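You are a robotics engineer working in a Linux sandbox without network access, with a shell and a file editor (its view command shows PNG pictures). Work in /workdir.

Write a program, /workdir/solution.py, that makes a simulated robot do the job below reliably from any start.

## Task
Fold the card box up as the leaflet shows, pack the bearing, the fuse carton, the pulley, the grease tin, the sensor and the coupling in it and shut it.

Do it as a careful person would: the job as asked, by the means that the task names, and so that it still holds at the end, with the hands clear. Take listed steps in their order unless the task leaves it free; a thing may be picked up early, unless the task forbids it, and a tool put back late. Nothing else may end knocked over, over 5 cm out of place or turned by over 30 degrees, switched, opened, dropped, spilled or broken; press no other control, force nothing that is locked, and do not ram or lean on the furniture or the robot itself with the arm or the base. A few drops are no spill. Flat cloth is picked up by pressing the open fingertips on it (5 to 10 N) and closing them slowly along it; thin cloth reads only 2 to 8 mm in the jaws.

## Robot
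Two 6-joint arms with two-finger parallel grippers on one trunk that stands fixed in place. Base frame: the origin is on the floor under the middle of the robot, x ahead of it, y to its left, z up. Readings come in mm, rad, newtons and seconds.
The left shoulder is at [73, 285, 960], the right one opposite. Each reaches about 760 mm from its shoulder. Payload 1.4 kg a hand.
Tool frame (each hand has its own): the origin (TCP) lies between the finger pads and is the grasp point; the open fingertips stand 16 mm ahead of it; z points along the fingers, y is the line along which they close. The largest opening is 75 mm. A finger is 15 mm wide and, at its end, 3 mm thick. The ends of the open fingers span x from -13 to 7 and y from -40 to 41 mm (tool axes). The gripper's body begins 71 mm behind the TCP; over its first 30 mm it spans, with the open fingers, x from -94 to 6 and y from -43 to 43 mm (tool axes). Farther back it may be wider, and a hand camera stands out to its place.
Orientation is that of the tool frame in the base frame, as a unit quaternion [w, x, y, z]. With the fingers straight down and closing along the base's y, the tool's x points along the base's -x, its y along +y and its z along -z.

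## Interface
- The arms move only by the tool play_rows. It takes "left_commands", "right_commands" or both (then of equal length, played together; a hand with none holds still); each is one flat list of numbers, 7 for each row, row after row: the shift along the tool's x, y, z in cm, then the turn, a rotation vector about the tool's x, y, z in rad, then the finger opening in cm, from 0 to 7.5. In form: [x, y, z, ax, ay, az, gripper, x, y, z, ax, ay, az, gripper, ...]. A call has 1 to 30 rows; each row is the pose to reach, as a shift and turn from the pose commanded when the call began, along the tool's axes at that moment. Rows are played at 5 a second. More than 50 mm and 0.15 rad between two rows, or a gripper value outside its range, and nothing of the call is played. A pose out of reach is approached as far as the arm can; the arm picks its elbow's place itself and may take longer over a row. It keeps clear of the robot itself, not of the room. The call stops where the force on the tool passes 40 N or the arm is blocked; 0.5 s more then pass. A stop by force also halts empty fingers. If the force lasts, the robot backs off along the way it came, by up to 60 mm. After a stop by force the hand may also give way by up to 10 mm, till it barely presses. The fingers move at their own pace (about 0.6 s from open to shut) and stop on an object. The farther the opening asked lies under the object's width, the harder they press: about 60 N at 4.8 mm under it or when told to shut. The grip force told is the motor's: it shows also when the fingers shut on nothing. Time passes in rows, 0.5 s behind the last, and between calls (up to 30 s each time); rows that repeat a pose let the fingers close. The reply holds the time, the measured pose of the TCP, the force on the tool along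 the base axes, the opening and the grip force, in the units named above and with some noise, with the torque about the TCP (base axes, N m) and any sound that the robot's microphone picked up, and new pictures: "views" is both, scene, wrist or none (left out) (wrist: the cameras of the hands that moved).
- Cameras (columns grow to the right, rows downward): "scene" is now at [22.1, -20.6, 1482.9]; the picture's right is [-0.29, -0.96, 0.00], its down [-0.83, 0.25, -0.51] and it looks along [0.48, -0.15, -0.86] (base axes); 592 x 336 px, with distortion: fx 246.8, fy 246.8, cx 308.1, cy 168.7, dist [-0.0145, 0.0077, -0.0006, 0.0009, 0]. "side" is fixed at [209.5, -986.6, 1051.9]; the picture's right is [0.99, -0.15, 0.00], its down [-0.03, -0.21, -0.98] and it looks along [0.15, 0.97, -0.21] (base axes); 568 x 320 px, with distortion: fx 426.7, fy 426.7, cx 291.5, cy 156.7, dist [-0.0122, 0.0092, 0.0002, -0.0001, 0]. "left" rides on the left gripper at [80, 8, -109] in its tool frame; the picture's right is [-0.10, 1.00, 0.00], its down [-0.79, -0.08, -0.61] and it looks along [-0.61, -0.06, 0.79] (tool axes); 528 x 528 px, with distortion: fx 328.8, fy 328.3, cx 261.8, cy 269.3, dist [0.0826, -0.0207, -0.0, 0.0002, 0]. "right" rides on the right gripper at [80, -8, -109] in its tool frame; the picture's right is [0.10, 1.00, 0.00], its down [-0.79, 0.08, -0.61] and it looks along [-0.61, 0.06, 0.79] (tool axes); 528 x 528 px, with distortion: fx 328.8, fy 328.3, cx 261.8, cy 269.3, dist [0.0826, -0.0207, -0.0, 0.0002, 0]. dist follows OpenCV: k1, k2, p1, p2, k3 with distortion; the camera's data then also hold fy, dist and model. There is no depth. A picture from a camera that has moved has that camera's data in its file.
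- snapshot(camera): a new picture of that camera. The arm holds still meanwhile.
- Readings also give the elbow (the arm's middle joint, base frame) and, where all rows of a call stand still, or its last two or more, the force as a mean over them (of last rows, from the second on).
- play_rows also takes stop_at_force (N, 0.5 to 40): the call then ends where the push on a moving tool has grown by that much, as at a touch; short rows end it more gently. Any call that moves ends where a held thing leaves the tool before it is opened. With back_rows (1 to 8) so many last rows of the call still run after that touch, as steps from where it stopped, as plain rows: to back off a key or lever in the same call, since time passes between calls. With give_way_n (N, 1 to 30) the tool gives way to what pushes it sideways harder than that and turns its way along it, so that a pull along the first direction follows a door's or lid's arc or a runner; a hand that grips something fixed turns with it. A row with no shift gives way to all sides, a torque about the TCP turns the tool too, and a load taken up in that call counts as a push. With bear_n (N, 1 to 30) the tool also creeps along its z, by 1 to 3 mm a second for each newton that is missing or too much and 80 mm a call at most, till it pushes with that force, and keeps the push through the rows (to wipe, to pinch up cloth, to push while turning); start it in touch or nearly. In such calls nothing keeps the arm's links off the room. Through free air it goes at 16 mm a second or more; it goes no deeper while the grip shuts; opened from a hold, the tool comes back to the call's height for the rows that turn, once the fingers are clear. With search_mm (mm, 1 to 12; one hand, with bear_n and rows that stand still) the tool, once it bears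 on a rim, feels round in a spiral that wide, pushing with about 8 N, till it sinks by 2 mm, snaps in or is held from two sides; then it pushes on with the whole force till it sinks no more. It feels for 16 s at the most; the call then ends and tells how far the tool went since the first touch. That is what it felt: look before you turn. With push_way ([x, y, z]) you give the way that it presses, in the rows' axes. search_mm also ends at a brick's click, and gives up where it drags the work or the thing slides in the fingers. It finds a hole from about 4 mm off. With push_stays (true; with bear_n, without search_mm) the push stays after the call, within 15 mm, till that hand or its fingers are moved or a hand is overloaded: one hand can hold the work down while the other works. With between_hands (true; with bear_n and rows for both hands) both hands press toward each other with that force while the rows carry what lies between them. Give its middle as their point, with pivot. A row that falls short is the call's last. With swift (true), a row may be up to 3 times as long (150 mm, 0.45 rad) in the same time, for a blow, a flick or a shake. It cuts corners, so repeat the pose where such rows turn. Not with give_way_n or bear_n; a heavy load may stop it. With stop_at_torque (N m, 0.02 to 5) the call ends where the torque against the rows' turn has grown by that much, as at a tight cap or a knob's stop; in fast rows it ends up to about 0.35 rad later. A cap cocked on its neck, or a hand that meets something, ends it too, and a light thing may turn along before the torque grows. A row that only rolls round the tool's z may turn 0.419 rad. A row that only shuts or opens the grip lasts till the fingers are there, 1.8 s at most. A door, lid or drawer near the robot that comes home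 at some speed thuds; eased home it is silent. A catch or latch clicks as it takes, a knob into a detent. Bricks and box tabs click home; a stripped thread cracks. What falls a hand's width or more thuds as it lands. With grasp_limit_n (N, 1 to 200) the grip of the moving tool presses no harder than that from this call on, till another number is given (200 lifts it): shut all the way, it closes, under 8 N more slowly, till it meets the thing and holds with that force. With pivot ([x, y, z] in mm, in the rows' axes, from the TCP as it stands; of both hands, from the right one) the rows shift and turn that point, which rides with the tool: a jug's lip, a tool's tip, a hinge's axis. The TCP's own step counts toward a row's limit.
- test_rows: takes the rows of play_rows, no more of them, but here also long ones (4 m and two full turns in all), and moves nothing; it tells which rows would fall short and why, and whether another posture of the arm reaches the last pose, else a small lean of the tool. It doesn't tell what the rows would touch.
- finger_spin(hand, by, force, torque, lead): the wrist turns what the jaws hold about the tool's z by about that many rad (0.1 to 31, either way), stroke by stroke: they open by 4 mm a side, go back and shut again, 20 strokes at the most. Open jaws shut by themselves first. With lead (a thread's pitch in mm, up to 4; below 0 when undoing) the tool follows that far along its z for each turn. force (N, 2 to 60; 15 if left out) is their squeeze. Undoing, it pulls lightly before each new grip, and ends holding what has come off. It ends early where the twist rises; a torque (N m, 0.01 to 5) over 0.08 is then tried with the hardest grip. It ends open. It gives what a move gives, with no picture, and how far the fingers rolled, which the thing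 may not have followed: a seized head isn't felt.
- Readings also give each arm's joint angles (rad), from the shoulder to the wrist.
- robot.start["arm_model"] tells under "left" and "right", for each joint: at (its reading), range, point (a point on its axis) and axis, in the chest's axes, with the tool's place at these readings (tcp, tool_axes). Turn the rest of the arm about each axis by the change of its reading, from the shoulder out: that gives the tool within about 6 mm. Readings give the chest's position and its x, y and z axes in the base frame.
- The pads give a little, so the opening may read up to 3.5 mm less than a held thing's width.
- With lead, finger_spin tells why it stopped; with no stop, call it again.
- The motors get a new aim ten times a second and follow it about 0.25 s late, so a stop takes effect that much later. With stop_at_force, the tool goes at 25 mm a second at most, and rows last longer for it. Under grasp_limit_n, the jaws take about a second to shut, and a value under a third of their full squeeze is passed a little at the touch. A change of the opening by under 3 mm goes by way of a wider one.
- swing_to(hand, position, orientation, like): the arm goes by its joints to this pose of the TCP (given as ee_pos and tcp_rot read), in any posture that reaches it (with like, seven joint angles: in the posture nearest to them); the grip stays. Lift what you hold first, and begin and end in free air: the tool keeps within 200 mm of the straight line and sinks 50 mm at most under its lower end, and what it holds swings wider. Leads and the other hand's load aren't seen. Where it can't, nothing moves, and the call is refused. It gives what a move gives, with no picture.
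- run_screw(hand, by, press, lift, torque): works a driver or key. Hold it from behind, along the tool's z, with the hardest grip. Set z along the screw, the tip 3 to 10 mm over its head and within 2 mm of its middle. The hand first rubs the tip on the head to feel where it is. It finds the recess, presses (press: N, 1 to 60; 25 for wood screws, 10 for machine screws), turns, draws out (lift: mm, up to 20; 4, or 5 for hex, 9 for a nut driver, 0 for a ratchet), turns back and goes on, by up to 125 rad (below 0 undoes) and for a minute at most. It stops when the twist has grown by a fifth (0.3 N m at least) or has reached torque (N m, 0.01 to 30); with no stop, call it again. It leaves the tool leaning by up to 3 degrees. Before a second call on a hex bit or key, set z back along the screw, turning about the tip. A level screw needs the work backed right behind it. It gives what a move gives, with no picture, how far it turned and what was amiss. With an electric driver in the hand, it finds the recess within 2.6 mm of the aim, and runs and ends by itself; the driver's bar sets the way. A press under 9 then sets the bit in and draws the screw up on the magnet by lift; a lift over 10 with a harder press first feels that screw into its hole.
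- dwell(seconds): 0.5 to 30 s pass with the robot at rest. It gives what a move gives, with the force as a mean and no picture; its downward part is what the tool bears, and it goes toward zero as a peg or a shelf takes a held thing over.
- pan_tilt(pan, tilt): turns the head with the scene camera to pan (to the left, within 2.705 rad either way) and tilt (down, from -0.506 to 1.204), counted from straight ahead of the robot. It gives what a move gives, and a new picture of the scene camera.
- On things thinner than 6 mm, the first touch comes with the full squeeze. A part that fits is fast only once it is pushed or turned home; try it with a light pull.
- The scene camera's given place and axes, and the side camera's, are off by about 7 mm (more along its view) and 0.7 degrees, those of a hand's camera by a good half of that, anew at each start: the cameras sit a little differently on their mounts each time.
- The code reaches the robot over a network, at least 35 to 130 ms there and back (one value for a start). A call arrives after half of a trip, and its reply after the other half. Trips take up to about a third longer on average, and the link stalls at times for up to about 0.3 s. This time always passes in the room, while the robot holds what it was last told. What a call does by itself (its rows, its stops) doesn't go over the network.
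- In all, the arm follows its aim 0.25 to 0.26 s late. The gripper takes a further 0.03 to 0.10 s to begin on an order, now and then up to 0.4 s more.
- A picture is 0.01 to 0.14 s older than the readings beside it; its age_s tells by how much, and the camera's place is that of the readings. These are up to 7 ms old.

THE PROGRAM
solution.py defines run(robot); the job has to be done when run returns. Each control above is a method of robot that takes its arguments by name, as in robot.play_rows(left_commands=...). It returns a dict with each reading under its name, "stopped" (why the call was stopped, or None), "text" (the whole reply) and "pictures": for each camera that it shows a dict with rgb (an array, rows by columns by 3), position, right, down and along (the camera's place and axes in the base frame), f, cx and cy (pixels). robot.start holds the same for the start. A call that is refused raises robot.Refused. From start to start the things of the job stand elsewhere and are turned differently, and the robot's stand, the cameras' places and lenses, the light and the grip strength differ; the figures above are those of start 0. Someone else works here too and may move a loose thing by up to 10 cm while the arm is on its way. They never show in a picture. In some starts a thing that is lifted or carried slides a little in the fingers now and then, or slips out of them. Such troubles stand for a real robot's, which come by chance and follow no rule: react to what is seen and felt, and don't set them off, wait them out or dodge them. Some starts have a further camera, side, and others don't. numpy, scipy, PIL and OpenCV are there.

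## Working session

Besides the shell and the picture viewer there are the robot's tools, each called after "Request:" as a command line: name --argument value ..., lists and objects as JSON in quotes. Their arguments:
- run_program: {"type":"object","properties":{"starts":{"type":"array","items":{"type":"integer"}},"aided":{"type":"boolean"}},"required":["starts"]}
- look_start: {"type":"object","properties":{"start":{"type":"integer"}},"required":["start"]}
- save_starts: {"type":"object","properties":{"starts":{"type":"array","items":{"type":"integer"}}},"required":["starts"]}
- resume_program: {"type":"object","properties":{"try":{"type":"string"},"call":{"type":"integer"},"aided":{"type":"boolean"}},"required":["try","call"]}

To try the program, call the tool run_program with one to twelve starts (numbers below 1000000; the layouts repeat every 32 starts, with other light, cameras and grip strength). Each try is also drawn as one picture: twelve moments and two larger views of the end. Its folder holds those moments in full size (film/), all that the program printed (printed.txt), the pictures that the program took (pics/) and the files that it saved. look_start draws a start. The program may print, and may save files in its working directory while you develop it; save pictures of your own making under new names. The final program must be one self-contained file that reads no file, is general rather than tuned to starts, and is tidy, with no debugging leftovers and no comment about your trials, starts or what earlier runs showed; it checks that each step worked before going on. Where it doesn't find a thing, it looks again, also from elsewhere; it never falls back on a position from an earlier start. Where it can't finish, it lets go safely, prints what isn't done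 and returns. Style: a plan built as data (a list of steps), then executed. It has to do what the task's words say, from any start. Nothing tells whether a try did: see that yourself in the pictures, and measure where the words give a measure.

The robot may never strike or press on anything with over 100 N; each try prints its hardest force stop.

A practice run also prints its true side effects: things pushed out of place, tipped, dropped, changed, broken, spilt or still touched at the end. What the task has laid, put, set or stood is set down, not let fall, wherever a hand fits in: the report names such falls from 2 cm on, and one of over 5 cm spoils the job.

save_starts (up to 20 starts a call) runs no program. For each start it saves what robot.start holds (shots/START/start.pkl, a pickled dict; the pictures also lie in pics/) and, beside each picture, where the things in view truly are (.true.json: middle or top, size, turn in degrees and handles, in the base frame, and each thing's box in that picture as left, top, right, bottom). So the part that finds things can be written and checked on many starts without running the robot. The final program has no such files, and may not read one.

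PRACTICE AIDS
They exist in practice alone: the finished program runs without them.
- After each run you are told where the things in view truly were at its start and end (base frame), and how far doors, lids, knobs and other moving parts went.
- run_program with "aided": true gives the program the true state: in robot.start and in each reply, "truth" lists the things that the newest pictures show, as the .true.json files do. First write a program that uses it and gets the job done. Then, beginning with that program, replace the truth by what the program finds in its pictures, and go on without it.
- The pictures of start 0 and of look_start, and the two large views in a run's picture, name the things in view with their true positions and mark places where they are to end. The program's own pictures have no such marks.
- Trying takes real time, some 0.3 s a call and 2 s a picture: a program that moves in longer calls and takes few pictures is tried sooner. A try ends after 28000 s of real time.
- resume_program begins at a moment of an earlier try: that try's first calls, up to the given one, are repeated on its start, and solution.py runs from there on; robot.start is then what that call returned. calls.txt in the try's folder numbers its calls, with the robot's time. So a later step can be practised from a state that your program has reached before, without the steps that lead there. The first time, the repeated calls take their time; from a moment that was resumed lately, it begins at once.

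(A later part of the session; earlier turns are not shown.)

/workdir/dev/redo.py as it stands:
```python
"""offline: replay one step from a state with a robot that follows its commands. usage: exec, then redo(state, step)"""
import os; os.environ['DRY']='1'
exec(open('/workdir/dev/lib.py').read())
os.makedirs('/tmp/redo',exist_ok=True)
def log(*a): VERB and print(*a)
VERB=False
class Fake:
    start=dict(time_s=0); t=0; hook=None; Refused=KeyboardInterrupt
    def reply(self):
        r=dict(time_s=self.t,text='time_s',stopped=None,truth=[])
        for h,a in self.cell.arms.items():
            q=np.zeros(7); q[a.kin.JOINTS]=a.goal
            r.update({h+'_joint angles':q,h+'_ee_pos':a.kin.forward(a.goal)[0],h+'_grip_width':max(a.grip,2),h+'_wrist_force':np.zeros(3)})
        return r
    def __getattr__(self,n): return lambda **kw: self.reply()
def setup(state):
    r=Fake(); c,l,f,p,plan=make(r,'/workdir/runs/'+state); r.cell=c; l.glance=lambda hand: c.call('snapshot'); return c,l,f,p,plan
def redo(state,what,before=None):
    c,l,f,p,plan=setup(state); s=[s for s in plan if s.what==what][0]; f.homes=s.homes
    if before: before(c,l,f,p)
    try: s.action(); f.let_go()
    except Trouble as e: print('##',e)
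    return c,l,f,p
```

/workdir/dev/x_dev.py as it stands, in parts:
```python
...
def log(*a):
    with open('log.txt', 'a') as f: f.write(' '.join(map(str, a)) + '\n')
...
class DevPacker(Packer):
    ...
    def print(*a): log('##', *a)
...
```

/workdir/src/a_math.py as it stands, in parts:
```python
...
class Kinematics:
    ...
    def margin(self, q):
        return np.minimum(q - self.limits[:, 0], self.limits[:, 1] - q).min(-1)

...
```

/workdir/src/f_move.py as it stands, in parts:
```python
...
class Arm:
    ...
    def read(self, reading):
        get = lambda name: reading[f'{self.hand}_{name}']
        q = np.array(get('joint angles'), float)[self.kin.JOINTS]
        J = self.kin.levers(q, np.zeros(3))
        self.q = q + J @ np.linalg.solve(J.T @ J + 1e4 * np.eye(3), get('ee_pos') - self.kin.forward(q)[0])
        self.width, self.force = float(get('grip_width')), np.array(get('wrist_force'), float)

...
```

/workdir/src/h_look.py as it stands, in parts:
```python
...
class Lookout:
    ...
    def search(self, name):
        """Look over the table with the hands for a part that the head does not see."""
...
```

View /tmp/a.png

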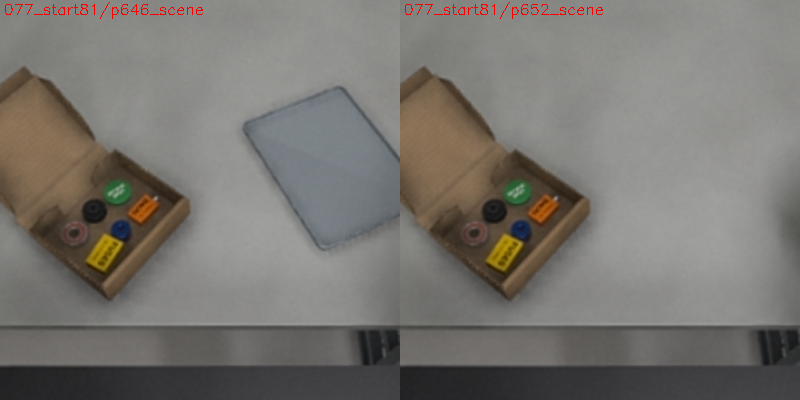

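```bash
cd /workdir; grep -n "bend the right wing" runs/077_start51/log.txt | head; awk '/== bend the right wing/{p=1} p' runs/077_start51/log.txt | cut -c1-330 | head -60
```

```text
217:== bend the right wing
224:## bend the right wing: the box had to be slid to a better place
226:== bend the right wing
== bend the right wing
> 451 left p [92 0 86] z [0 0 -100] x [0 -100 0]
   settle left [-5 -5 15 0 -4 -8] [4 13 8 -9 -9 -9] [-3.3  3.3 -1. ] [-0.7 -0.7 -1.8]
   glance 455 left [-1.   0.8 -0. ]
  456 pinched at [93 7 34] err [2 7 3] felt [0 -1 -3] w 2.2 side_r:90 ear_br:88 ear_fr:90 inner:95 top:84 front:89 back:42 wing_r:14 box [408 210 742 -122 0]
  457 slid at [44 23 37] err [-3 6 5] felt [0 0 -3] w 2.2 side_r:91 ear_br:88 ear_fr:90 inner:95 top:84 front:89 back:42 wing_r:14 box [494 143 744 164 1]
  station [413 213 -122]inf [488 93 163]0.5 [488 138 163]0.5 3 2.0s
## bend the right wing: the box had to be slid to a better place
SURVEY 466 t 1220 cpu 232 [497 144 163] [ 2.6  0.7 -0.8] side_r:90(92) side_l:89 ear_fr:97(90) ear_fl:81 ear_br:87(88) ear_bl:84(86) front:91 top:101 inner:87 back:39(42) wing_r:15(14) lying 6 packed 0
== bend the right wing
  station [497 144 163]0.5 1 0.4s
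> 466 right p [118 232 147] z [-32 -62 -71] x [-88 47 -1] hold [0 0 4] [-21 1 -98] [98 -5 -21] -16
   settle left [0 -15 15 -1 -10 -13] [4 13 8 -9 -8 -5] [-2.4 -0.1  3.1] [-2.1 -0.6 -3.5]
   glance 470 left [-0.5  0.9  0. ]
   settle left [-3 -2 -7 -4 -6 3] [-4 13 8 -9 -9 -9] [ 3.5 -1.1  2.2] [ 1.4  0.2 -0.6]
   settle right [-1 2 1 2 14 0] [4 13 8 -9 9 -4] [ 1.5 -2.8 -1. ] [-0.8  0.3 -2.1]
   glance 478 right [1.7 2.8 0.1]
  479 pinched at [120 189 113] err [3 0 0] felt [0 1 1] w 2.2 hold [2 2 -1] wing_r:20 inner:95 front:89 top:84 side_r:92 ear_fr:90 side_l:90 back:42 box [493 143 741 164 0]
  480 wringing at [90 173 130] err [2 -2 2] felt [0 1 2] w 2.2 hold [2 2 -1] wing_r:88 inner:95 front:89 top:84 side_r:92 ear_fr:90 side_l:90 back:43 box [494 143 741 164 0]
  482 wrung at [55 188 114] err [-4 -1 2] felt [0 1 1] w 2.2 hold [2 2 -1] wing_r:158 inner:95 tuck:-11 front:89 top:84 side_r:92 ear_fr:90 box [494 143 741 164 0]
SURVEY 493 t 1286 cpu 238 [498 143 163] [ 3.5 -0.3 -0.7] side_r:91(92) side_l:89 ear_fr:102(90) ear_fl:79 ear_br:87(88) ear_bl:84(86) front:90 top:100(84) inner:87 back:41(42) wing_r:95(94) lying 6 packed 0
== bend the left wing
  station [498 143 163]1.0 1 0.4s
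> 493 right p [-119 235 145] z [20 -68 -71] x [92 38 -11] hold [0 0 4] [-21 1 -98] [98 -5 -21] -16
   settle left [-1 2 4 -8 -7 -14] [4 13 8 -9 -8 -5] [-0.  -0.2 -2. ] [-0.  -0.2 -2. ]
   glance 495 left [-0.7  2.4  0.1]
   settle left [-5 4 -6 3 -7 -11] [-4 13 8 -9 -9 -9] [ 1.1  1.2 -0.4] [ 1.1  1.2 -0.4]
   settle right [0 -19 43 -44 4 5] [4 13 -8 -9 -9 9] [ 1.3 -0.  -2. ] [ 0.2  0.6 -1.2]
   glance 501 right [ 4.  -1.9  0.9]
   lag left [-31 6 -52] 61 0.11 [8 98 49 -35 -2 18] [0 0 0] 9
   lag right [14 3 7] 16 0.24 [37 97 -319 144 158 -100] [-6 1 0] 9
   !! 502 ['stopped in row 9 (right hand): the force on the tool passed its limit at 40 N (the readings are from after the stop); the commanded pose is now the measured one']
## bend the left wing: stopped in row 9 (right hand): the force on the tool passed its limit at 40 N (the readings are from after the stop); the commanded pose is now the measured one
## looking: the box is not to be seen on the table
## looking: the box is not to be seen on the table
FAILED the box is not to be seen on the table
```

```bash
cd /workdir; awk '/== pack the sensor/{p=1} p' runs/077_start82/log.txt | grep -v settle | cut -c1-220 | head -50; echo; awk '/== pack the sensor/{p=1} p' runs/077_start38/log.txt | grep -v settle | cut -c1-220 | head -24; cat src/e_things.py
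```

```text
== pack the sensor
  station [411 -37 10]1.7 1 0.6s
  581 took right at [14 -341 11] err [2 -1 0] z [22 26 -94] w 27.2
   glance 584 right [-3.   0.2  0.3]
  588 put right at [49 -22 17] err [-1 2 8] z [34 0 -94] w 26.8
SURVEY 592 t 1510 cpu 245 [411 -37 10] [-0.7  2.5 -0.4] ear_br:82 ear_bl:84 back:19 lid:15 wing_r:95 wing_l:92(94) tuck:67(68) lying 1 packed 5
== pack the coupling
  station [411 -37 10]1.6 1 0.3s
  599 took right at [-54 -412 8] err [-2 -3 -1] z [0 0 -100] w 28.8
   glance 602 right [-3.1  1.   0.2]
  606 put right at [-12 -20 23] err [-8 0 15] z [0 0 -100] w 28.8
SURVEY 610 t 1540 cpu 248 [411 -36 10] [-0.6  2.5 -0.4] ear_br:81 ear_bl:84 back:19 lid:15 wing_r:95 wing_l:92(94) tuck:67(68) lying 0 packed 6
== see all the parts in the box
SURVEY 617 t 1558 cpu 252 [411 -36 10] [-0.5  2.6 -0.4] ear_br:81 ear_bl:84 back:19 lid:15 wing_r:95 wing_l:92(94) tuck:67(68) lying 1 packed 5
== pack the coupling
  station [411 -36 10]1.4 1 0.3s
## pack the coupling: the coupling is not where it should be
SURVEY 621 t 1565 cpu 254 [411 -36 10] [-0.7  2.6 -0.4] ear_br:80 ear_bl:84 back:19 lid:15 wing_r:95 wing_l:92(94) tuck:67(68) lying 1 packed 5
== pack the coupling
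  station [411 -36 10]1.4 1 0.4s
## pack the coupling: the coupling is not where it should be
SURVEY 625 t 1572 cpu 255 [411 -36 10] [-0.6  2.6 -0.4] ear_br:80 ear_bl:85 back:19 lid:15 wing_r:95 wing_l:92(94) tuck:67(68) lying 1 packed 5
== pack the coupling
  station [411 -36 10]1.4 1 0.3s
## pack the coupling: the coupling is not where it should be
SURVEY 629 t 1578 cpu 257 [411 -36 10] [-0.6  2.6 -0.4] ear_br:79 ear_bl:85 back:19 lid:15 wing_r:95 wing_l:92(94) tuck:67(68) lying 1 packed 5
== pack the coupling
  station [411 -36 10]1.4 1 0.4s
## pack the coupling: the coupling is not where it should be
SURVEY 633 t 1585 cpu 258 [411 -36 10] [-0.7  2.6 -0.4] ear_br:79 ear_bl:85 back:19 lid:15 wing_r:95 wing_l:92(94) tuck:67(68) lying 1 packed 5
== pack the coupling
  station [411 -36 10]1.4 1 0.4s
## pack the coupling: the coupling is not where it should be
SURVEY 637 t 1591 cpu 260 [411 -36 10] [-0.6  2.5 -0.4] ear_br:78 ear_bl:85 back:19 lid:14 wing_r:95 wing_l:92(94) tuck:67(68) lying 1 packed 5
== pack the coupling
  station [411 -36 10]1.4 1 0.4s
## pack the coupling: the coupling is not where it should be
SURVEY 641 t 1598 cpu 261 [411 -37 10] [-0.5  2.4 -0.4] ear_br:78 ear_bl:85 back:19 lid:14 wing_r:95 wing_l:92(94) tuck:67(68) lying 1 packed 5
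== pack the coupling
  station [411 -37 10]1.4 1 0.3s
## pack the coupling: the coupling is not where it should be
SURVEY 645 t 1604 cpu 263 [412 -37 10] [-0.5  2.4 -0.4] ear_br:78 ear_bl:85 back:19 lid:14 wing_r:95 wing_l:92(94) tuck:67(68) lying 1 packed 5
== pack the coupling
  station [412 -37 10]1.4 1 0.4s
## pack the coupling: the coupling is not where it should be
SURVEY 649 t 1610 cpu 264 [412 -37 10] [-0.4  2.4 -0.4] ear_br:77 ear_bl:86 back:19 lid:14 wing_r:95 wing_l:92(94) tuck:67(68) lying 1 packed 5
== pack the coupling
  station [412 -37 10]1.4 1 0.4s
## pack the coupling: the coupling is not where it should be
SURVEY 653 t 1617 cpu 266 [412 -37 10] [-0.5  2.3 -0.4] ear_br:77 ear_bl:86 back:19 lid:14 wing_r:95 wing_l:91(94) tuck:67(68) lying 0 packed 5

== pack the sensor
  station [400 39 15]1.8 1 0.6s
  628 took right at [98 -355 9] err [-1 -4 -1] z [26 23 -94] w 27.4
   glance 631 right [-1.7  1.   0. ]
  635 put right at [45 -22 10] err [-5 2 0] z [34 0 -94] w 27.4
SURVEY 639 t 1634 cpu 362 [400 39 15] [4.4 2.5 0.7] side_r:92 side_l:90 ear_fr:84 ear_fl:82 ear_br:87 ear_bl:84 front:89 top:105 inner:85 back:40 wing_r:95(94) wing_l:91(94) tuck:64(66) lying 1 packed 5
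== pack the coupling
  station [400 39 15]1.5 1 0.4s
  648 took right at [25 -410 9] err [2 -4 0] z [0 0 -100] w 28.5
   glance 651 right [-2.9  1.   0.2]
  655 put right at [-12 -18 25] err [-8 2 17] z [0 0 -100] w 28.5
SURVEY 659 t 1667 cpu 365 [400 39 15] [4.2 2.4 0.7] side_r:92 side_l:91 ear_fr:84 ear_fl:82 ear_br:87 ear_bl:84 front:89 top:105 inner:85 back:40 wing_r:95(94) wing_l:91(94) tuck:64(66) lying 0 packed 6
== see all the parts in the box
SURVEY 666 t 1687 cpu 370 [400 40 15] [4.3 2.5 0.7] side_r:92 side_l:91 ear_fr:84 ear_fl:82 ear_br:86 ear_bl:84 front:88 top:105 inner:85 back:40 wing_r:95(94) wing_l:91(94) tuck:63(66) lying 0 packed 6
== shut the lid
  station [400 40 15]2.3 1 0.5s
> 666 left p [0 203 188] z [41 0 -91] x [-91 0 -41] hold [-85 -67 55] [51 51 -69] [-47 84 27] -13
   glance 670 right [-0.3  0.1 -0.1]
   glance 677 left [ 1.  -1.7 -0.1]
  678 risen at [0 13 157] err [0 -1 -7] felt [0 -1 1] w 75.0 hold [-4 0 -3] tuck:66 ear_fl:90 lid:14 side_l:90 top:83 inner:96 front:90 wing_l:94 box [396 36 742 14 0]
  682 over at [-3 -48 106] err [-3 -4 -10] felt [0 0 -1] w 75.0 hold [-4 0 -3] tuck:66 ear_fl:90 lid:56 top:83 wing_l:94 side_l:90 inner:96 front:89 box [397 36 741 14 0]
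  683 guide at [-2 -54 94] err [-2 -2 -7] felt [0 0 0] w 75.0 hold [-4 -1 -3] tuck:66 ear_fl:90 top:83 lid:63 wing_l:94 inner:96 front:89 side_l:90 box [397 36 741 14 0]
  684 guide at [-3 -38 91] err [-3 3 -12] felt [0 1 -1] w 53.4 hold [-4 -1 -3] tuck:87 ear_fl:90 lid:71 top:83 wing_l:94 inner:96 side_l:90 front:89 box [397 36 741 14 0]
  685 guide at [-4 -31 94] err [-4 4 -10] felt [0 3 -2] w 42.6 hold [-4 -1 -3] tuck:106 ear_fl:90 lid:70 top:83 wing_l:94 side_l:90 inner:96 front:89 box [397 36 741 14 0]


# ---------------------------------------------------------------------------------------------
# The parts, their tray and the leaflet. A part is found by matching a drawing of it: layers of
# length, width, lower and upper height and colour, which are round where length and width agree.
# ---------------------------------------------------------------------------------------------
STEEL, RED, YELLOW, BLACK = (.8, .8, .8), (.95, .4, .27), (1.05, .85, .14), (.22, .22, .23)
GREEN, ORANGE, BLUE = (.27, .75, .36), (1.2, .62, .25), (.16, .36, .72)
Part = namedtuple('Part', 'length width height slot layers')
PARTS = {
    'bearing': Part(42, 42, 16, (-52, 37), [(42, 42, 0, 16, STEEL), (33, 33, 16, 16, RED), (24.5, 24.5, 16, 16, STEEL)]),
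    'fuse carton': Part(52, 34, 18, (-48, -22), [(52, 34, 0, 18, YELLOW)]),
    'pulley': Part(38, 38, 20, (0, 42), [(38, 38, 0, 13, BLACK), (22, 22, 13, 20, BLACK)]),
    'grease tin': Part(44, 44, 19, (52, 36), [(43, 43, 0, 13, STEEL), (44, 44, 13, 19, GREEN), (20, 20, 19, 19, (.65, .95, .7))]),
    'sensor': Part(52, 28, 18, (48, -24), [(46, 28, 0, 18, ORANGE)]),
    'coupling': Part(30, 30, 22, (0, -20), [(30, 30, 0, 9, BLUE), (29, 29, 9, 13, (.45, .15, .2)), (30, 30, 13, 22, BLUE)]),
}
TRAY_SIZE, TRAY_FLOOR, TRAY_RIM = vec(210, 270), 4., 12.
LEAFLET_SLOPE = 62.
FOREIGN = .36   # a patch whose tint is this far from any of a part's belongs to something else
Sighting = namedtuple('Sighting', 'score foot yaw')


def rim(length, width):
    """The outline of a disc or a rectangle about the origin, anticlockwise."""
    if length == width:
        return length / 2 * vec(cos(np.arange(0, 360, 15)), sin(np.arange(0, 360, 15)), 0)
    return np.array([[1, 1, 0], [-1, 1, 0], [-1, -1, 0], [1, -1, 0]]) * vec(length, width, 0) / 2


def paint(canvas, points, pitch, colour):
    """Fill the hull of some points, given about the middle of a canvas."""
    hull = cv2.convexHull(np.float32(points[:, 1::-1] / pitch + (len(canvas) - 1) / 2))
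    return cv2.fillConvexPoly(canvas, np.int32(hull * 16), colour, shift=4)


def correlate(image, template):
    return cv2.matchTemplate(np.float32(image), np.float32(template), cv2.TM_CCORR)


def tints(rgb, darkness):
    """Colours without their brightness, and with a weight for darkness."""
    red, green, blue = np.moveaxis(rgb, -1, 0)
    grey = (red + green + blue) / 3
    return vec((red - blue) / (grey + .15), .7 * (2 * green - red - blue) / (grey + .15), darkness * np.clip(2.2 - 4 * grey, 0, 1))


def find_part(world, pic, name, near, reach):
    """The best match for a part within reach of a place, on the level of that place."""
    part, pitch, eye = PARTS[name], 1.2 if pic.camera in HANDS else 2.5, world.camera(pic)[1] - near
    n, darkness = int(44 / pitch), .6 * (name == 'pulley')
    steps = np.arange(-int(reach / pitch) - n, int(reach / pitch) + n + 1) * pitch
    uv = world.ground(pic, near[0] + steps, near[1] + steps, near[2] - TABLE + part.height)
    rgb, shown = sample(np.float32(pic.rgb), uv), sample(np.float32(1 - pic.hidden), uv) > .99
    if shown.sum() < 50:
        return Sighting(0., near, 0.)
    ground = np.median(rgb[shown], 0)
    own = unit(np.array([tints(np.array(colour), .6) - tints(ground, .6) for *_, colour in part.layers if colour != STEEL]))
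    stray = tints(rgb, .6) - tints(ground, .6)
    foreign = dot(stray, stray) - np.square(np.maximum(stray @ own.T, 0)).max(-1) > FOREIGN ** 2
    foreign = cv2.dilate(cv2.morphologyEx(np.uint8(foreign), cv2.MORPH_OPEN, np.ones((int(9 / pitch),) * 2)), np.ones((3, 3))) > 0
    views, best = [(tints(rgb, darkness) - tints(ground, darkness)) * col(used) for used in (shown, shown & ~foreign)], Sighting(0., near, 0.)
    for yaw in [0.] if part.length == part.width else np.arange(0, 180, 4.):
        drawing, mask = np.float32(ground + np.zeros((6 * n + 3, 6 * n + 3, 3))), np.zeros((2 * n + 1, 2 * n + 1), np.uint8)
        for length, width, low, high, colour in part.layers:
            rays = np.vstack([rim(length, width) @ rz(yaw).T + z * EZ for z in (low, high)]) - eye
            points = eye + rays * (part.height - eye[2]) / rays[:, 2:]
            paint(drawing, points, pitch / 3, colour)
            paint(mask, points, pitch, 1)
        drawing = cv2.GaussianBlur(drawing, (0, 0), 3.3 * np.linalg.norm(eye) / pic.K[0, 0] / pitch)[1::3, 1::3]
        mask = cv2.dilate(mask, cv2.getStructuringElement(cv2.MORPH_ELLIPSE, (2 * int(6 / pitch) + 1,) * 2))
        drawing = (tints(drawing, darkness) - tints(ground, darkness)) * col(mask)
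        matches = [2 * correlate(seen, drawing) - correlate(dot(seen, seen), mask) for seen in views]
        _, score, _, at = cv2.minMaxLoc(np.maximum(*matches) / np.square(drawing).sum())
        if score > best.score:
            best = Sighting(score, near + vec(steps[at[1] + n], steps[at[0] + n], 0), yaw)
    return best


def find_tray(world, pic, near):
    """The tray, by the step from its grey-blue to the lighter table."""
    steps, best = np.arange(-330, 331, 5.), Sighting(-np.inf, near, 0.)
    uv = world.ground(pic, near[0] + steps, near[1] + steps, TRAY_RIM / 2)
    rgb, shown = sample(np.float32(pic.rgb), uv) + .01, sample(np.float32(1 - pic.hidden), uv)
    blue = np.clip(12 * np.log(rgb[..., 2] / rgb[..., 0]), -.5, 1) + np.clip(4 * (np.median(rgb[shown > .5]) - rgb.mean(2)), 0, .7)
    for yaw in np.arange(0, 180, 2.):
        inner, tray, outer = (paint(np.zeros((81, 81), np.float32), rim(*TRAY_SIZE + 2 * grown) @ rz(yaw).T, 5, 1) for grown in (-22, -2, 16))
        _, score, _, at = cv2.minMaxLoc(correlate((blue - .6) * shown, 2 * tray - inner - outer) / (tray - inner).sum())
        if score > best.score:
            best = Sighting(score, vec(near[0] + steps[at[1] + 40], near[1] + steps[at[0] + 40], TABLE), yaw)
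    return best


def find_leaflet(world, pic, last):
    """The standing leaflet, by the pattern of its brown drawings; near where it was last seen, if anywhere."""
    drawings = [(x, y, 34, 22) for x in (-150, -50, 50, 150) for y in (148, 228)] + [(x, 53, 40, 34) for x in (-100, 100)] * 3
    x, y = np.transpose([(x + k * a * w, y + k * b * h) for k in (.6, 1.5) for x, y, w, h in drawings for a, b in ((1, 0), (-1, 0), (0, 1), (0, -1))])
    spots, weights = vec(x, y * cos(LEAFLET_SLOPE) - 93, y * sin(LEAFLET_SLOPE)), np.repeat([1, -1], len(x) // 2) / (len(x) / 2)
    (R, eye), best = world.camera(pic), last or Sighting(0., vec(650, 0, TABLE), -90.)
    for spans in ((100, 100, 20) if last else (280, 880, 40), (20, 20, 5)):
        x, y, yaw = grid(*(middle + np.arange(-span, span + 1, min(span / 4, step)) for middle, span, step in zip((*best.foot[:2], best.yaw), spans, (20, 20, 10))))
        points = spots @ inv(rz(yaw)) + vec(x, y, TABLE)[:, None]
        scores = sample(np.float32(pic.card * (1 - pic.hidden)), pic.pixels((points - eye) @ R)) @ weights
        i = scores.argmax()
        best = Sighting(scores[i], vec(x[i], y[i], TABLE), yaw[i])
    return best


def leaflet_block(seen):
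    """Planes round the leaflet and its foot."""
    face = rz(seen.yaw) @ vec(0, -sin(LEAFLET_SLOPE), cos(LEAFLET_SLOPE))
    return np.vstack([prism(seen.foot + rim(420, 193) @ rz(seen.yaw).T, 16, TABLE + 285, seen.yaw), [*face, face @ seen.foot + 105]])


def prism(points, grown, top, yaw=0.):
    """Planes round the hull of some points on the table, and one above them."""
    around = yaw + np.arange(0, 360, 15)
    normals = vec(cos(around), sin(around), 0)
    return np.vstack([np.c_[normals, (points @ normals.T).max(0) + grown], [0, 0, 1, top]])


def prism_gap(balls, planes):
    return ((planes[:, :3] @ inv(balls[..., :3]) - planes[:, 3:]).max(-2) - balls[..., 3]).min(-1)


def part_balls(name):
    """A part as spheres, about the middle of its foot."""
    length, width, height, *_ = PARTS[name]
    if length == width:
        around = np.arange(0, 360, 45)
        return vec(*(length - height) / 2 * np.array([cos(around), sin(around)]), height / 2, height / 2)
    x, y = grid(np.linspace(-1, 1, 4) * (length - height * .8) / 2, np.linspace(-1, 1, 3) * (width - height * .8) / 2)
    return vec(x, y, height / 2, height / 2)
```

```bash
cd /workdir; ls runs/077_start82/p{58,59,60,61}*; ls runs/077_start38/p6[3-6]*; python3 dev/pk.py /tmp/a.png 3 $(ls runs/077_start82/p59[0-2]_right.pkl runs/077_start82/p602* runs/077_start82/p60[78]_right.pkl runs/077_start38/p63[78]_right.pkl runs/077_start38/p651* runs/077_start38/p65[67]_right.pkl); cat dev/pk.py
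```

```text
runs/077_start82/p584_right.pkl
runs/077_start82/p590_right.pkl
runs/077_start82/p592_scene.pkl
runs/077_start82/p594_right.pkl
runs/077_start82/p602_right.pkl
runs/077_start82/p608_right.pkl
runs/077_start82/p610_scene.pkl
runs/077_start82/p612_right.pkl
runs/077_start82/p615_left.pkl
runs/077_start82/p617_scene.pkl
runs/077_start82/p619_right.pkl
runs/077_start38/p631_right.pkl
runs/077_start38/p637_right.pkl
runs/077_start38/p639_scene.pkl
runs/077_start38/p641_right.pkl
runs/077_start38/p643_right.pkl
runs/077_start38/p651_right.pkl
runs/077_start38/p657_right.pkl
runs/077_start38/p659_scene.pkl
runs/077_start38/p661_right.pkl
runs/077_start38/p664_left.pkl
runs/077_start38/p666_scene.pkl
import sys,pickle,cv2,numpy as np
out,cols=sys.argv[1],int(sys.argv[2]); ims=[]
for f in sys.argv[3:]:
    d=pickle.load(open(f,'rb')); im=cv2.imdecode(d['jpg'],1)[...,::-1]
    if d['camera']=='scene': im=cv2.resize(im[60:280,190:410],(400,400),interpolation=cv2.INTER_CUBIC)
    else: im=cv2.resize(im,(400,400),interpolation=cv2.INTER_AREA)
    im=np.ascontiguousarray(im); cv2.putText(im,f[5:-4],(3,14),0,.5,(0,0,255),1); ims.append(im)
while len(ims)%cols: ims.append(0*ims[0])
cv2.imwrite(out,np.vstack([np.hstack(ims[i:i+cols]) for i in range(0,len(ims),cols)]))
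```

View /tmp/a.png

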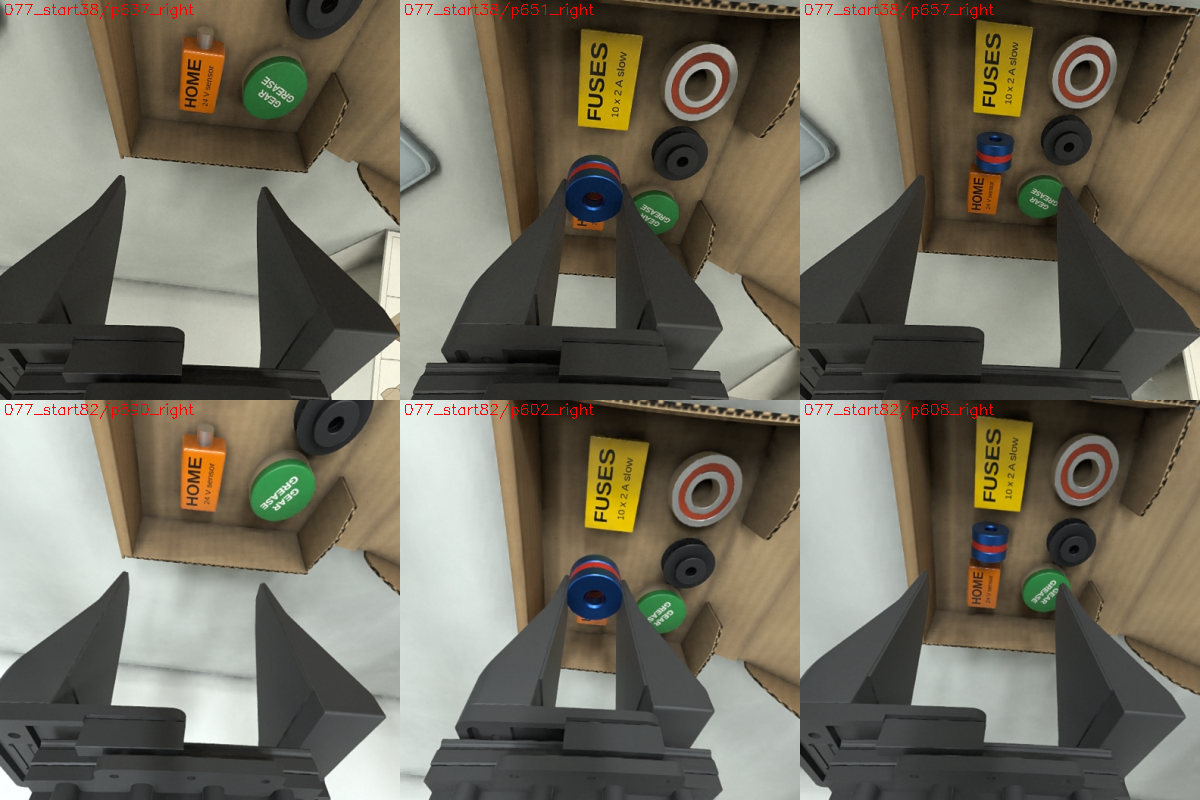

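```bash
cd /workdir; cat src/a_math.py | sed -n 60,169p; cat > /tmp/r1.py <<'E'
exec(open('/workdir/dev/redo.py').read())
def before(c,l,f,p):
    play=c.play
    def spy(tracks,**o):
        for h,t in tracks.items():
            if h=='right':
                q=np.array([a for a,_,_ in t]); k=c.arms[h].kin
                print(h,len(q),np.round(q[0],2).tolist(),np.round(q[-1],2).tolist(),'margin',round(float(k.margin(q).min()),2))
        play(tracks,**o)
    c.play=spy
    print(c.arms['right'].kin.limits.tolist())
redo('077_start51/state_493.pkl','bend the left wing',before)
E
python3 /tmp/r1.py
```

```text
def rotvec(R):
    return Rotation.from_matrix(R).as_rotvec()


def about(axis, angle):
    """Rotation matrices about one axis (rad)."""
    x, y, z = axis
    K, a = np.array([[0, -z, y], [z, 0, -x], [-y, x, 0]]), col(col(angle))
    return np.eye(3) + np.sin(a) * K + (1 - np.cos(a)) * (K @ K)


def rx(deg):
    return about(EX, np.radians(deg))


def ry(deg):
    return about(EY, np.radians(deg))


def rz(deg):
    return about(EZ, np.radians(deg))


def sin(deg):
    return np.sin(np.radians(deg))


def cos(deg):
    return np.cos(np.radians(deg))


def wrap(a):
    return (a + np.pi) % (2 * np.pi) - np.pi


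def grid(*choices):
    """Every combination of the choices, as one flat array for each."""
    return [a.ravel() for a in np.meshgrid(*[np.array(c, float) for c in choices], indexing='ij')]


def aim(z, x):
    """Tool axes with the fingers along z and the camera side toward x."""
    z, x = np.broadcast_arrays(unit(z), x)
    x = unit(x - z * col(dot(x, z)))
    return np.stack([x, np.cross(z, x), z], -1)


class Kinematics:
    """Closed-form kinematics of one arm, with the link lengths taken from its arm model."""
    JOINTS = [0, 1, 3, 4, 5, 6]

    def __init__(self, start, hand):
        model = start['arm_model'][hand]
        self.side = 1.0 if hand == 'left' else -1.0
        self.limits = np.array(model['range'], float)[self.JOINTS]
        points = np.array(model['point'], float)[self.JOINTS] + start['chest position']
        axes = np.array(model['axis'], float)[self.JOINTS]
        tcp = np.array(model['tcp'], float) + start['chest position']
        R1, R2, R3, R4, _, R = self._frames(np.array(model['at'], float)[self.JOINTS])
        wrist = points[4] + axes[4] * dot(points[5] - points[4], axes[4])
        self.foot = vec(points[0, 0], points[0, 1], points[1, 2])
        self.links = [Q.T @ d * vec(1, 0, 1) for Q, d in (
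            (R1, points[1] - self.foot), (R2, points[2] - points[1]), (R3, points[3] - points[2]),
            (R4, wrist - points[3]), (R, tcp - wrist))]

    def _frames(self, q):
        q1, q2, q3, q4, q5, q6 = np.moveaxis(q, -1, 0)
        R1 = about(EZ, -self.side * q1)
        R2, R3, R4 = R1 @ about(EY, [q2, q2 + q3 - np.pi / 2, q2 + q3 + q4 - np.pi])
        R5 = R4 @ about(EX, self.side * (q5 - np.pi / 2))
        return R1, R2, R3, R4, R5, R5 @ about(EZ, self.side * q6) @ DOWN

    def chain(self, q):
        """TCP, tool axes, and a point and the direction of each joint axis."""
        R1, R2, R3, R4, R5, R = self._frames(q)
        steps = [Q @ link for Q, link in zip((R1, R2, R3, R4, R), self.links)]
        shoulder, elbow, knuckle, wrist, tcp = self.foot + np.cumsum(steps, 0)
        points = [self.foot + 0 * tcp, shoulder, elbow, knuckle, wrist, wrist]
        axes = [-self.side * R1[..., 2], R1[..., 1], R1[..., 1], R1[..., 1], self.side * R4[..., 0], self.side * R5[..., 2]]
        return tcp, R, np.stack(points, -2), np.stack(axes, -2)

    def forward(self, q):
        return self.chain(q)[:2]

    def levers(self, q, point=TIP):
        """How a point of the tool moves with each joint (one row for each)."""
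        tcp, R, points, axes = self.chain(q)
        return np.cross(axes, (tcp + R @ point)[..., None, :] - points)

    def margin(self, q):
        return np.minimum(q - self.limits[:, 0], self.limits[:, 1] - q).min(-1)

    def inverse(self, p, R):
        """Joint angles for a TCP pose, and how far inside their ranges they are (below 0: out of reach)."""
        offset, upper, fore, neck, tool = self.links
        x, y, z = np.moveaxis(p - R @ tool - self.foot, -1, 0)
        heading = np.arctan2(y, x)
        M = about(EZ, -heading) @ R @ DOWN
        pitch = np.arctan2(M[..., 0, 2], M[..., 2, 2])
        lean = -np.arcsin(np.clip(M[..., 1, 2], -1, 1))
        roll = np.arctan2(M[..., 1, 0], M[..., 1, 1])
        d = vec(np.hypot(x, y), 0, z) - offset - about(EY, pitch) @ neck
        a, b, c = np.linalg.norm(upper), np.linalg.norm(fore), np.linalg.norm(d, axis=-1)
        spare = (a + b - c - 4) / 100
        c = np.clip(c, abs(a - b) + 1, a + b - 1e-3)
        slope = lambda v: np.arctan2(v[..., 0], v[..., 2])
        q2 = slope(d) - np.arccos((a * a + c * c - b * b) / (2 * a * c)) - slope(upper)
        q3 = wrap(slope(unit(d) * col(c) - about(EY, q2) @ upper) - slope(fore) - q2) + np.pi / 2
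        q = vec(-self.side * heading, q2, q3, wrap(pitch + np.pi - q2 - q3), self.side * lean + np.pi / 2, self.side * roll)
        return q, np.minimum(spare, self.margin(q))
[[-2.58309, 3.01942], [-1.53589, 2.05949], [0.03491, 3.05433], [-1.53589, 1.53589], [0.03491, 3.10669], [-2.05949, 2.05949]]
right 18 [-1.04, 0.08, 1.59, 1.38, 1.57, -0.05] [0.11, 1.05, 0.74, 1.14, 0.77, 0.04] margin 0.15
right 9 [0.11, 1.05, 0.74, 1.14, 0.77, 0.04] [0.2, 1.16, 0.65, 1.04, 0.78, 0.16] margin 0.4
right 12 [0.21, 1.14, 0.66, 1.04, 0.8, 0.08] [0.4, 0.69, 1.3, 0.62, 1.07, -0.75] margin 0.5
right 12 [0.41, 0.65, 1.38, 0.56, 1.09, -0.83] [0.48, 0.34, 2.16, -0.18, 1.19, -1.79] margin 0.27
right 16 [0.48, 0.35, 2.1, -0.11, 1.19, -1.69] [0.34, 0.53, 1.41, 0.68, 1.06, -0.89] margin 0.37
```

```bash
cd /workdir; awk '/== crease the front/{p=1} p' runs/077_start46/log.txt | grep -v "settle\|glance" | sed 's/side_[rl]:\(8[5-9]\|9[0-3]\) //g; s/ear_b[rl]:[0-9()]* //g' | cut -c1-240 | head -70
```

```text
== crease the front wall
> 329 left p [-93 0 86] z [5 0 -100] x [0 -100 0]
  332 pinched at [-91 -2 32] err [2 -2 1] felt [0 0 1] w 2.2 ear_fl:78 ear_fr:83 box [390 82 742 -88 0]
  333 slid at [-56 30 33] err [1 -2 1] felt [0 0 0] w 2.2 ear_fl:78 ear_fr:83 box [435 51 742 -80 0]
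  station [392 91 -87]inf [437 61 -80]0.2 [452 91 -95]0.3 3 1.2s
## crease the front wall: the box had to be slid to a better place
SURVEY 342 t 867 cpu 126 [436 58 -80] [ 0.6  6.6 -0.1] side_r:84(82) side_l:92(92) ear_fr:84(83) ear_fl:79(78) inner:3(0) lying 6 packed 0
== crease the front wall
  station [436 58 -80]0.2 1 0.1s
> 342 left p [-91 -42 84] z [-3 0 -100] x [0 -100 0]
  347 pinched at [-90 -40 23] err [1 2 4] felt [0 0 -2] w 2.0 ear_fl:78 ear_fr:83 box [435 49 741 -81 0]
  348 tipping at [-87 -51 32] err [4 -1 4] felt [0 1 -8] w 2.2 ear_fl:79 front:14 ear_fr:82 box [430 45 761 -80 14]
  350 tipped at [-82 -69 42] err [9 -5 4] felt [0 2 -5] w 2.0 ear_fl:86 front:39 ear_fr:82 box [415 37 790 -79 39]
SURVEY 359 t 909 cpu 130 [433 48 -81] [-0.2  6.9  0.4] side_r:81(82) side_l:90(90) ear_fr:84(82) ear_fl:86(84) front:17(18) lying 6 packed 0
== raise the front wall
  station [433 48 -81]3.1 [433 63 -81]3.0 [463 93 -96]2.7 [433 93 -88]2.8 [448 138 -103]3.0 5 29.9s
> 359 left p [-15 -158 62] z [62 11 -78] x [-79 9 -61] hold [54 0 4] [-31 3 -95] [54 -81 -21] -20
  373 around at [-11 -83 55] err [4 3 5] felt [0 1 -1] w 13.7 hold [-2 -6 -3] inner:2 top:3 side_r:81 front:76 ear_fl:88 ear_fr:86 box [433 41 741 -81 0]
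  374 grasp at [-11 -84 54] err [4 0 4] felt [-2 1 3] w 2.2 hold [-3 -6 -3] top:3 side_r:81 front:80 ear_fl:88 ear_fr:88 box [433 41 741 -81 0]
  375 curl at [-11 -74 56] err [4 5 -1] felt [-2 1 2] w 2.2 hold [-2 -6 -3] inner:2 top:8 side_r:81 front:90 ear_fl:90 ear_fr:91 box [433 41 742 -81 0]
  376 curl at [-12 -81 55] err [3 10 1] felt [-1 -3 2] w 2.2 hold [-2 -5 -3] inner:4 top:21 side_r:81 front:82 ear_fl:89 ear_fr:88 box [433 41 741 -81 0]
  377 curl at [-13 -108 42] err [2 1 0] felt [-1 -3 -2] w 2.2 hold [-2 -5 -3] inner:4 top:63 side_r:81 front:47 ear_fl:84 ear_fr:83 box [433 41 741 -81 0]
  378 curl at [-13 -118 25] err [2 0 0] felt [-2 -2 -4] w 2.2 hold [-2 -5 -3] inner:4 top:94 front:24 side_r:81 ear_fl:78 ear_fr:83 box [433 41 741 -81 0]
  379 curl at [-12 -116 26] err [3 6 15] felt [2 -1 -9] w 2.2 hold [-2 -6 -4] inner:4 top:94 front:26 side_r:81 ear_fl:81 ear_fr:83 box [433 41 741 -81 0]
  381 curl at [-10 -110 39] err [5 3 2] felt [-1 0 0] w 2.2 hold [-2 -5 -3] inner:2 top:70 side_r:81 front:42 ear_fl:81 ear_fr:83 box [433 41 741 -81 0]
  382 curl at [-15 -90 99] err [0 1 0] felt [0 0 0] w 26.0 hold [-2 -5 -3] side_r:81 ear_fr:83 top:55 ear_fl:81 front:42 box [433 41 741 -81 0]
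SURVEY 392 t 1008 cpu 165 [435 48 -81] [1.8 7.1 0.4] side_r:80(81) side_l:84(85) ear_fr:81(83) ear_fl:79(81) front:42(42) top:37(55) inner:23(2) lying 6 packed 0
== roll the front wall over the ears
  station [435 48 -81]3.4 [435 63 -81]3.5 [465 93 -96]3.3 [435 93 -88]3.3 [450 138 -103]inf [465 63 -81]3.5 6 23.6s
> 392 right p [12 -143 105] z [-62 32 -72] x [79 25 -56] hold [-18 22 5] [57 -3 -82] [-63 -66 -41] -18
  399 roll at [13 -145 53] err [1 -2 -2] felt [0 0 1] w 54.0 hold [-3 2 -2] top:55 front:42 ear_fr:83 box [433 41 741 -81 0]
  400 roll at [12 -136 59] err [0 -2 -2] felt [1 0 1] w 54.0 hold [-3 2 -2] top:55 front:44 ear_fr:83 box [433 41 741 -81 0]
  401 roll at [11 -106 65] err [-1 -1 -1] felt [1 -1 2] w 53.8 hold [-3 1 -2] top:64 front:64 side_l:83 ear_fr:84 ear_fl:85 box [433 41 741 -81 0]
  402 roll at [12 -85 60] err [0 -1 -2] felt [1 0 1] w 53.8 hold [-3 1 -2] top:69 inner:3 front:78 ear_fr:89 side_l:83 ear_fl:88 box [433 41 741 -81 0]
  403 roll at [12 -74 52] err [0 -3 -3] felt [1 1 -2] w 54.0 hold [-4 1 -2] top:74 inner:5 front:87 ear_fr:100 ear_fl:93 box [433 41 741 -81 0]
  404 roll at [18 -62 39] err [6 -2 -7] felt [1 0 -3] w 44.2 hold [-3 1 -2] top:93 inner:8 front:87 ear_fr:96 ear_fl:90 box [433 41 741 -81 0]
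   lag left [-51 36 -57] 85 0.25 [14 93 55 83 133 -33] [0 0 0] 2
   lag right [-20 -26 -32] 46 0.15 [-7 43 12 90 21 16] [1 1 0] 2
   !! 405 ['stopped in row 2 (right hand): the held thing left the tool; the commanded pose is now the measured one']
  406 roll at [19 -64 28] err [7 -5 -9] felt [0 1 -6] w 44.2 hold [-3 1 -3] inner:107 front:68 top:13 ear_fr:88 ear_fl:88 box [437 38 741 -81 0]
  407 roll at [18 -62 27] err [6 -1 -3] felt [0 1 -5] w 42.0 hold [-3 1 -2] inner:123 front:73 top:-3 ear_fr:93 ear_fl:94 box [437 38 741 -81 0]
  408 roll at [19 -60 26] err [7 4 3] felt [-2 2 -5] w 42.0 hold [-3 1 -2] inner:123 front:77 top:-2 ear_fr:96 ear_fl:89 box [437 38 741 -81 0]
## roll the front wall over the ears: the flap does not go down
SURVEY 419 t 1087 cpu 194 [437 45 -81] [0.3 5.8 0.3] side_r:84(84) side_l:91(92) ear_fr:82(83) ear_fl:82(88) front:48(48) top:18(18) inner:67(66) lying 6 packed 0
== roll the front wall over the ears
  station [437 45 -81]3.2 [437 75 -81]3.4 [452 105 -96]3.0 [437 30 -73]3.2 [452 150 -103]3.5 5 26.2s
> 419 right p [12 -96 99] z [-62 42 -67] x [79 33 -52] hold [-18 22 5] [45 -16 -88] [-67 -71 -21] -18
  432 roll at [12 -100 49] err [0 -3 0] felt [-2 3 -3] w 69.7 hold [-3 1 -2] inner:66 top:18 front:48 ear_fr:83 ear_fl:88 box [437 39 741 -81 0]
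  433 roll at [12 -77 48] err [0 -2 -1] felt [0 1 -1] w 69.7 hold [-3 1 -2] inner:66 top:18 front:48 ear_fr:83 ear_fl:88 box [437 39 741 -81 0]
  434 roll at [12 -66 54] err [0 -4 -3] felt [0 1 0] w 70.0 hold [-4 1 -2] inner:66 top:18 front:64 ear_fr:85 ear_fl:89 box [437 39 741 -81 0]
  435 roll at [13 -54 58] err [1 -3 -2] felt [0 3 -1] w 70.0 hold [-2 0 -2] inner:66 top:18 front:83 ear_fr:88 ear_fl:89 box [437 39 741 -81 0]
  436 roll at [14 -71 41] err [2 -11 -5] felt [-1 5 -9] w 46.2 hold [-2 0 -2] inner:97 top:18 front:67 ear_fr:86 ear_fl:89 box [437 39 741 -81 0]
  437 roll at [14 -68 36] err [2 -10 -2] felt [-2 5 -12] w 42.8 hold [-2 0 -2] inner:112 top:9 front:72 ear_fr:94 ear_fl:89 box [437 39 741 -81 0]
  438 roll at [14 -66 34] err [2 -5 5] felt [-2 4 -11] w 41.2 hold [-2 0 -2] inner:125 top:-4 front:76 ear_fr:97 ear_fl:96 box [437 39 741 -81 0]
  439 roll at [14 -63 33] err [2 1 10] felt [-3 4 -10] w 40.9 hold [-2 0 -2] inner:126 top:-4 front:81 ear_fr:97 ear_fl:89 box [437 39 741 -81 0]
## roll the front wall over the ears: the flap does not go down
SURVEY 450 t 1171 cpu 226 [439 45 -81] [1.7 5.9 0.4] side_r:85(85) side_l:90(92) ear_fr:83(83) ear_fl:82(88) front:46(48) top:24(16) inner:64(70) lying 6 packed 0
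== roll the front wall over the ears
  station [439 45 -81]3.7 [439 75 -81]3.9 [454 105 -96]3.3 [454 150 -103]4.0 [424 90 -88]3.3 5 23.2s
> 450 right p [12 -98 98] z [-62 42 -67] x [79 33 -52] hold [-18 22 5] [45 -17 -88] [-67 -71 -21] -18
  463 roll at [12 -99 49] err [0 -2 1] felt [-2 2 -2] w 70.0 hold [-3 3 -2] inner:70 top:16 front:48 ear_fr:83 ear_fl:88 box [437 39 741 -81 0]
  464 roll at [10 -78 49] err [-2 -2 1] felt [-1 1 -2] w 70.0 hold [-3 3 -2] inner:70 top:16 front:48 ear_fr:83 ear_fl:88 box [437 39 741 -81 0]
  465 roll at [11 -65 55] err [-1 -3 -2] felt [0 1 0] w 70.0 hold [-2 2 -2] inner:70 top:16 front:64 ear_fr:85 ear_fl:89 box [437 39 741 -81 0]
  466 roll at [11 -54 59] err [-1 -3 -1] felt [0 3 -1] w 70.0 hold [-2 2 -2] inner:70 top:16 front:83 ear_fr:88 ear_fl:89 box [437 39 741 -81 0]
  467 roll at [17 -65 39] err [5 -5 -8] felt [0 2 -5] w 44.5 hold [-3 3 -2] inner:84 top:31 front:80 ear_fr:88 ear_fl:89 box [437 39 741 -81 0]
  468 roll at [26 -66 19] err [14 -7 -19] felt [2 -2 0] w 41.7 hold [-3 2 -2] ear_fr:89 inner:99 front:85 top:43 box [437 39 741 -81 0]
  469 roll at [26 -63 14] err [14 -2 -16] felt [1 -2 0] w 36.1 hold [-3 2 -2] ear_fr:89 inner:103 front:86 top:42 box [437 39 741 -81 0]
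  470 roll at [24 -66 11] err [12 -2 -13] felt [1 -1 2] w 28.0 hold [-3 2 -2] ear_fr:90 inner:110 front:88 top:45 box [437 39 741 -81 0]
   lag left [-19 25 -54] 62 0.14 [3 91 36 -26 111 -32] [0 0 0] 3
   lag right [25 19 13] 34 0.12 [-5 0 -34 -80 -20 0] [-4 -1 1] 3
```

```bash
cd /workdir; cat > /tmp/st.py <<'E'
import glob,re
for d in sorted(glob.glob('runs/07[3-7]_*')):
    try: L=open(d+'/log.txt').read().split('\n')
    except: continue
    last=''; out=[]
    for i,l in enumerate(L):
        if l.startswith('SURVEY'): last=l
        if l.startswith('== roll') or l.startswith('== set the'):
            blk=[]
            for m in L[i+1:]:
                blk.append(m)
                if m.startswith('SURVEY'): break
            t='\n'.join(blk)
            if 'slid to' in t: continue
            g=lambda s,k:(re.search(k+r':(-?\d+(\(-?\d+\))?)',s) or [0,'?'])[1]
            eng=re.search(r'> \d+ (\w+) p \S+ \S+ \S+ z (\[[^]]*\])',t)
            if l.startswith('== set'): out.append(f"   SET {l[11:16]} r{g(last,'side_r')} l{g(last,'side_l')} -> r{g(blk[-1],'side_r')} l{g(blk[-1],'side_l')}")
            else: out.append(f"   roll r{g(last,'side_r')} l{g(last,'side_l')} ears {g(last,'ear_fr')} {g(last,'ear_fl')} f{g(last,'front')} t{g(last,'top')} i{g(last,'inner')} {eng and eng[1]} {eng and eng[2]} {'click' if 'click' in t else 'NO'} {'left' if 'held thing' in t else ''}")
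    if out: print(d[5:], *out[:4], sep='\n' if len(out)>1 else '')
E
python3 /tmp/st.py
```

```text
073_start2   roll r82(82) l81(82) ears 80(81) 77(79) f42(42) t40(52) i15(1) left [0 41 -91] click left
073_start3
   roll r77(77) l78(80) ears 81(84) 80(82) f33(33) t49(64) i18(1) left [62 32 -72] NO 
   roll r81(83) l87(87) ears 82(84) 81(85) f51(51) t51(65) i38(18) left [62 32 -72] click left
074_start30
   SET right r79(80) l83(83) -> r81(82) l83
   roll r81(82) l83 ears 79(81) 79(84) f41(41) t43(57) i23(1) left [0 41 -91] NO 
   roll r78(79) l83(84) ears 76(81) 80(84) f40(41) t28(57) i37(1) left [62 32 -72] click 
075_start32
   SET right r79(79) l80(82) -> r83(83) l80(82)
   SET left  r83(83) l80(82) -> r82(83) l86(88)
   roll r83(83) l87(88) ears 79(82) 79(84) f42(42) t26(52) i33(1) left [62 32 -72] click 
075_start37   roll r82(83) l81(82) ears 79(81) 76(79) f44(44) t29(52) i29(2) right [-62 32 -72] click left
075_start39   roll r84(85) l85(87) ears 81(83) 82(84) f44(45) t31(30) i27(28) right [-50 35 -79] click left
075_start41   roll r84(85) l83(84) ears 80(83) 81(86) f39(40) t28(55) i35(1) right [-62 32 -72] click left
075_start43
   roll r88(88) l81(81) ears 83(84) 76(79) f36(40) t30(2) i35(58) left [17 40 -90] NO 
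   roll r89(90) l88(88) ears 84(86) 79(83) f34(38) t27(1) i38(58) left [0 41 -91] NO 
   roll r88(88) l87(88) ears 84(84) 80(83) f35(37) t14(1) i49(58) left [0 41 -91] NO left
   roll r89(88) l88(88) ears 83(86) 81(85) f48(52) t53(34) i58(72) left [62 32 -72] NO 
075_start45   roll r85(87) l86(87) ears 81(84) 76(83) f39(40) t27(54) i35(1) left [0 41 -91] click left
075_start49
   SET right r79(80) l88(88) -> r77(86) l88(88)
   roll r77(86) l88(88) ears 77(82) 82(84) f38(40) t43(59) i25(2) None None NO 
   roll r85(86) l89(88) ears 77(82) 78(84) f38(40) t29(59) i40(2) None None NO 
   roll r85(86) l87(88) ears 78(82) 78(84) f38(40) t28(59) i41(2) None None NO 
075_start52   roll r85(86) l83(84) ears 82(84) 81(83) f40(40) t40(55) i20(1) left [62 32 -72] click left
075_start58   roll r86(88) l82(83) ears 85(87) 82(84) f34(34) t47(61) i21(2) right [-62 32 -72] click left
077_start33
   SET right r80(81) l90(92) -> r85(84) l89(92)
   roll r83(84) l92(92) ears 78(82) 82(88) f35(36) t31(60) i38(2) left [0 41 -91] click 
077_start34   roll r81(82) l82(83) ears 80(81) 75(79) f41(41) t26(53) i34(1) left [0 41 -91] click 
077_start35   roll r84(85) l80(81) ears 79(82) 76(78) f39(39) t42(55) i18(1) right [-62 32 -72] click left
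077_start38   roll r80(81) l90(91) ears 81(83) 84(88) f42(41) t24(57) i41(1) left [0 41 -91] click left
077_start46
   roll r80(81) l84(85) ears 81(83) 79(81) f42(42) t37(55) i23(2) right [-62 32 -72] NO left
   roll r84(84) l91(92) ears 82(83) 82(88) f48(48) t18(18) i67(66) right [-62 42 -67] NO 
   roll r85(85) l90(92) ears 83(83) 82(88) f46(48) t24(16) i64(70) right [-62 42 -67] NO left
   roll r85(85) l91(92) ears 83(84) 82(89) f56(52) t-6(25) i98(71) left [62 42 -67] NO left
077_start51   roll r83(85) l82(82) ears 82(83) 79(81) f42(43) t29(53) i34(1) left [62 32 -72] click 
077_start55   roll r86(88) l87(88) ears 82(84) 81(85) f39(40) t31(54) i30(1) left [0 41 -91] click left
077_start81   roll r83(84) l88(88) ears 79(83) 79(84) f35(36) t30(61) i40(2) right [-62 32 -72] click left
077_start82   roll r82(83) l88(89) ears 82(85) 80(85) f39(39) t29(57) i36(1) left [0 41 -91] click left
077_start85   roll r85(87) l87(87) ears 82(85) 77(84) f43(43) t20(51) i41(1) left [0 41 -91] click left
```

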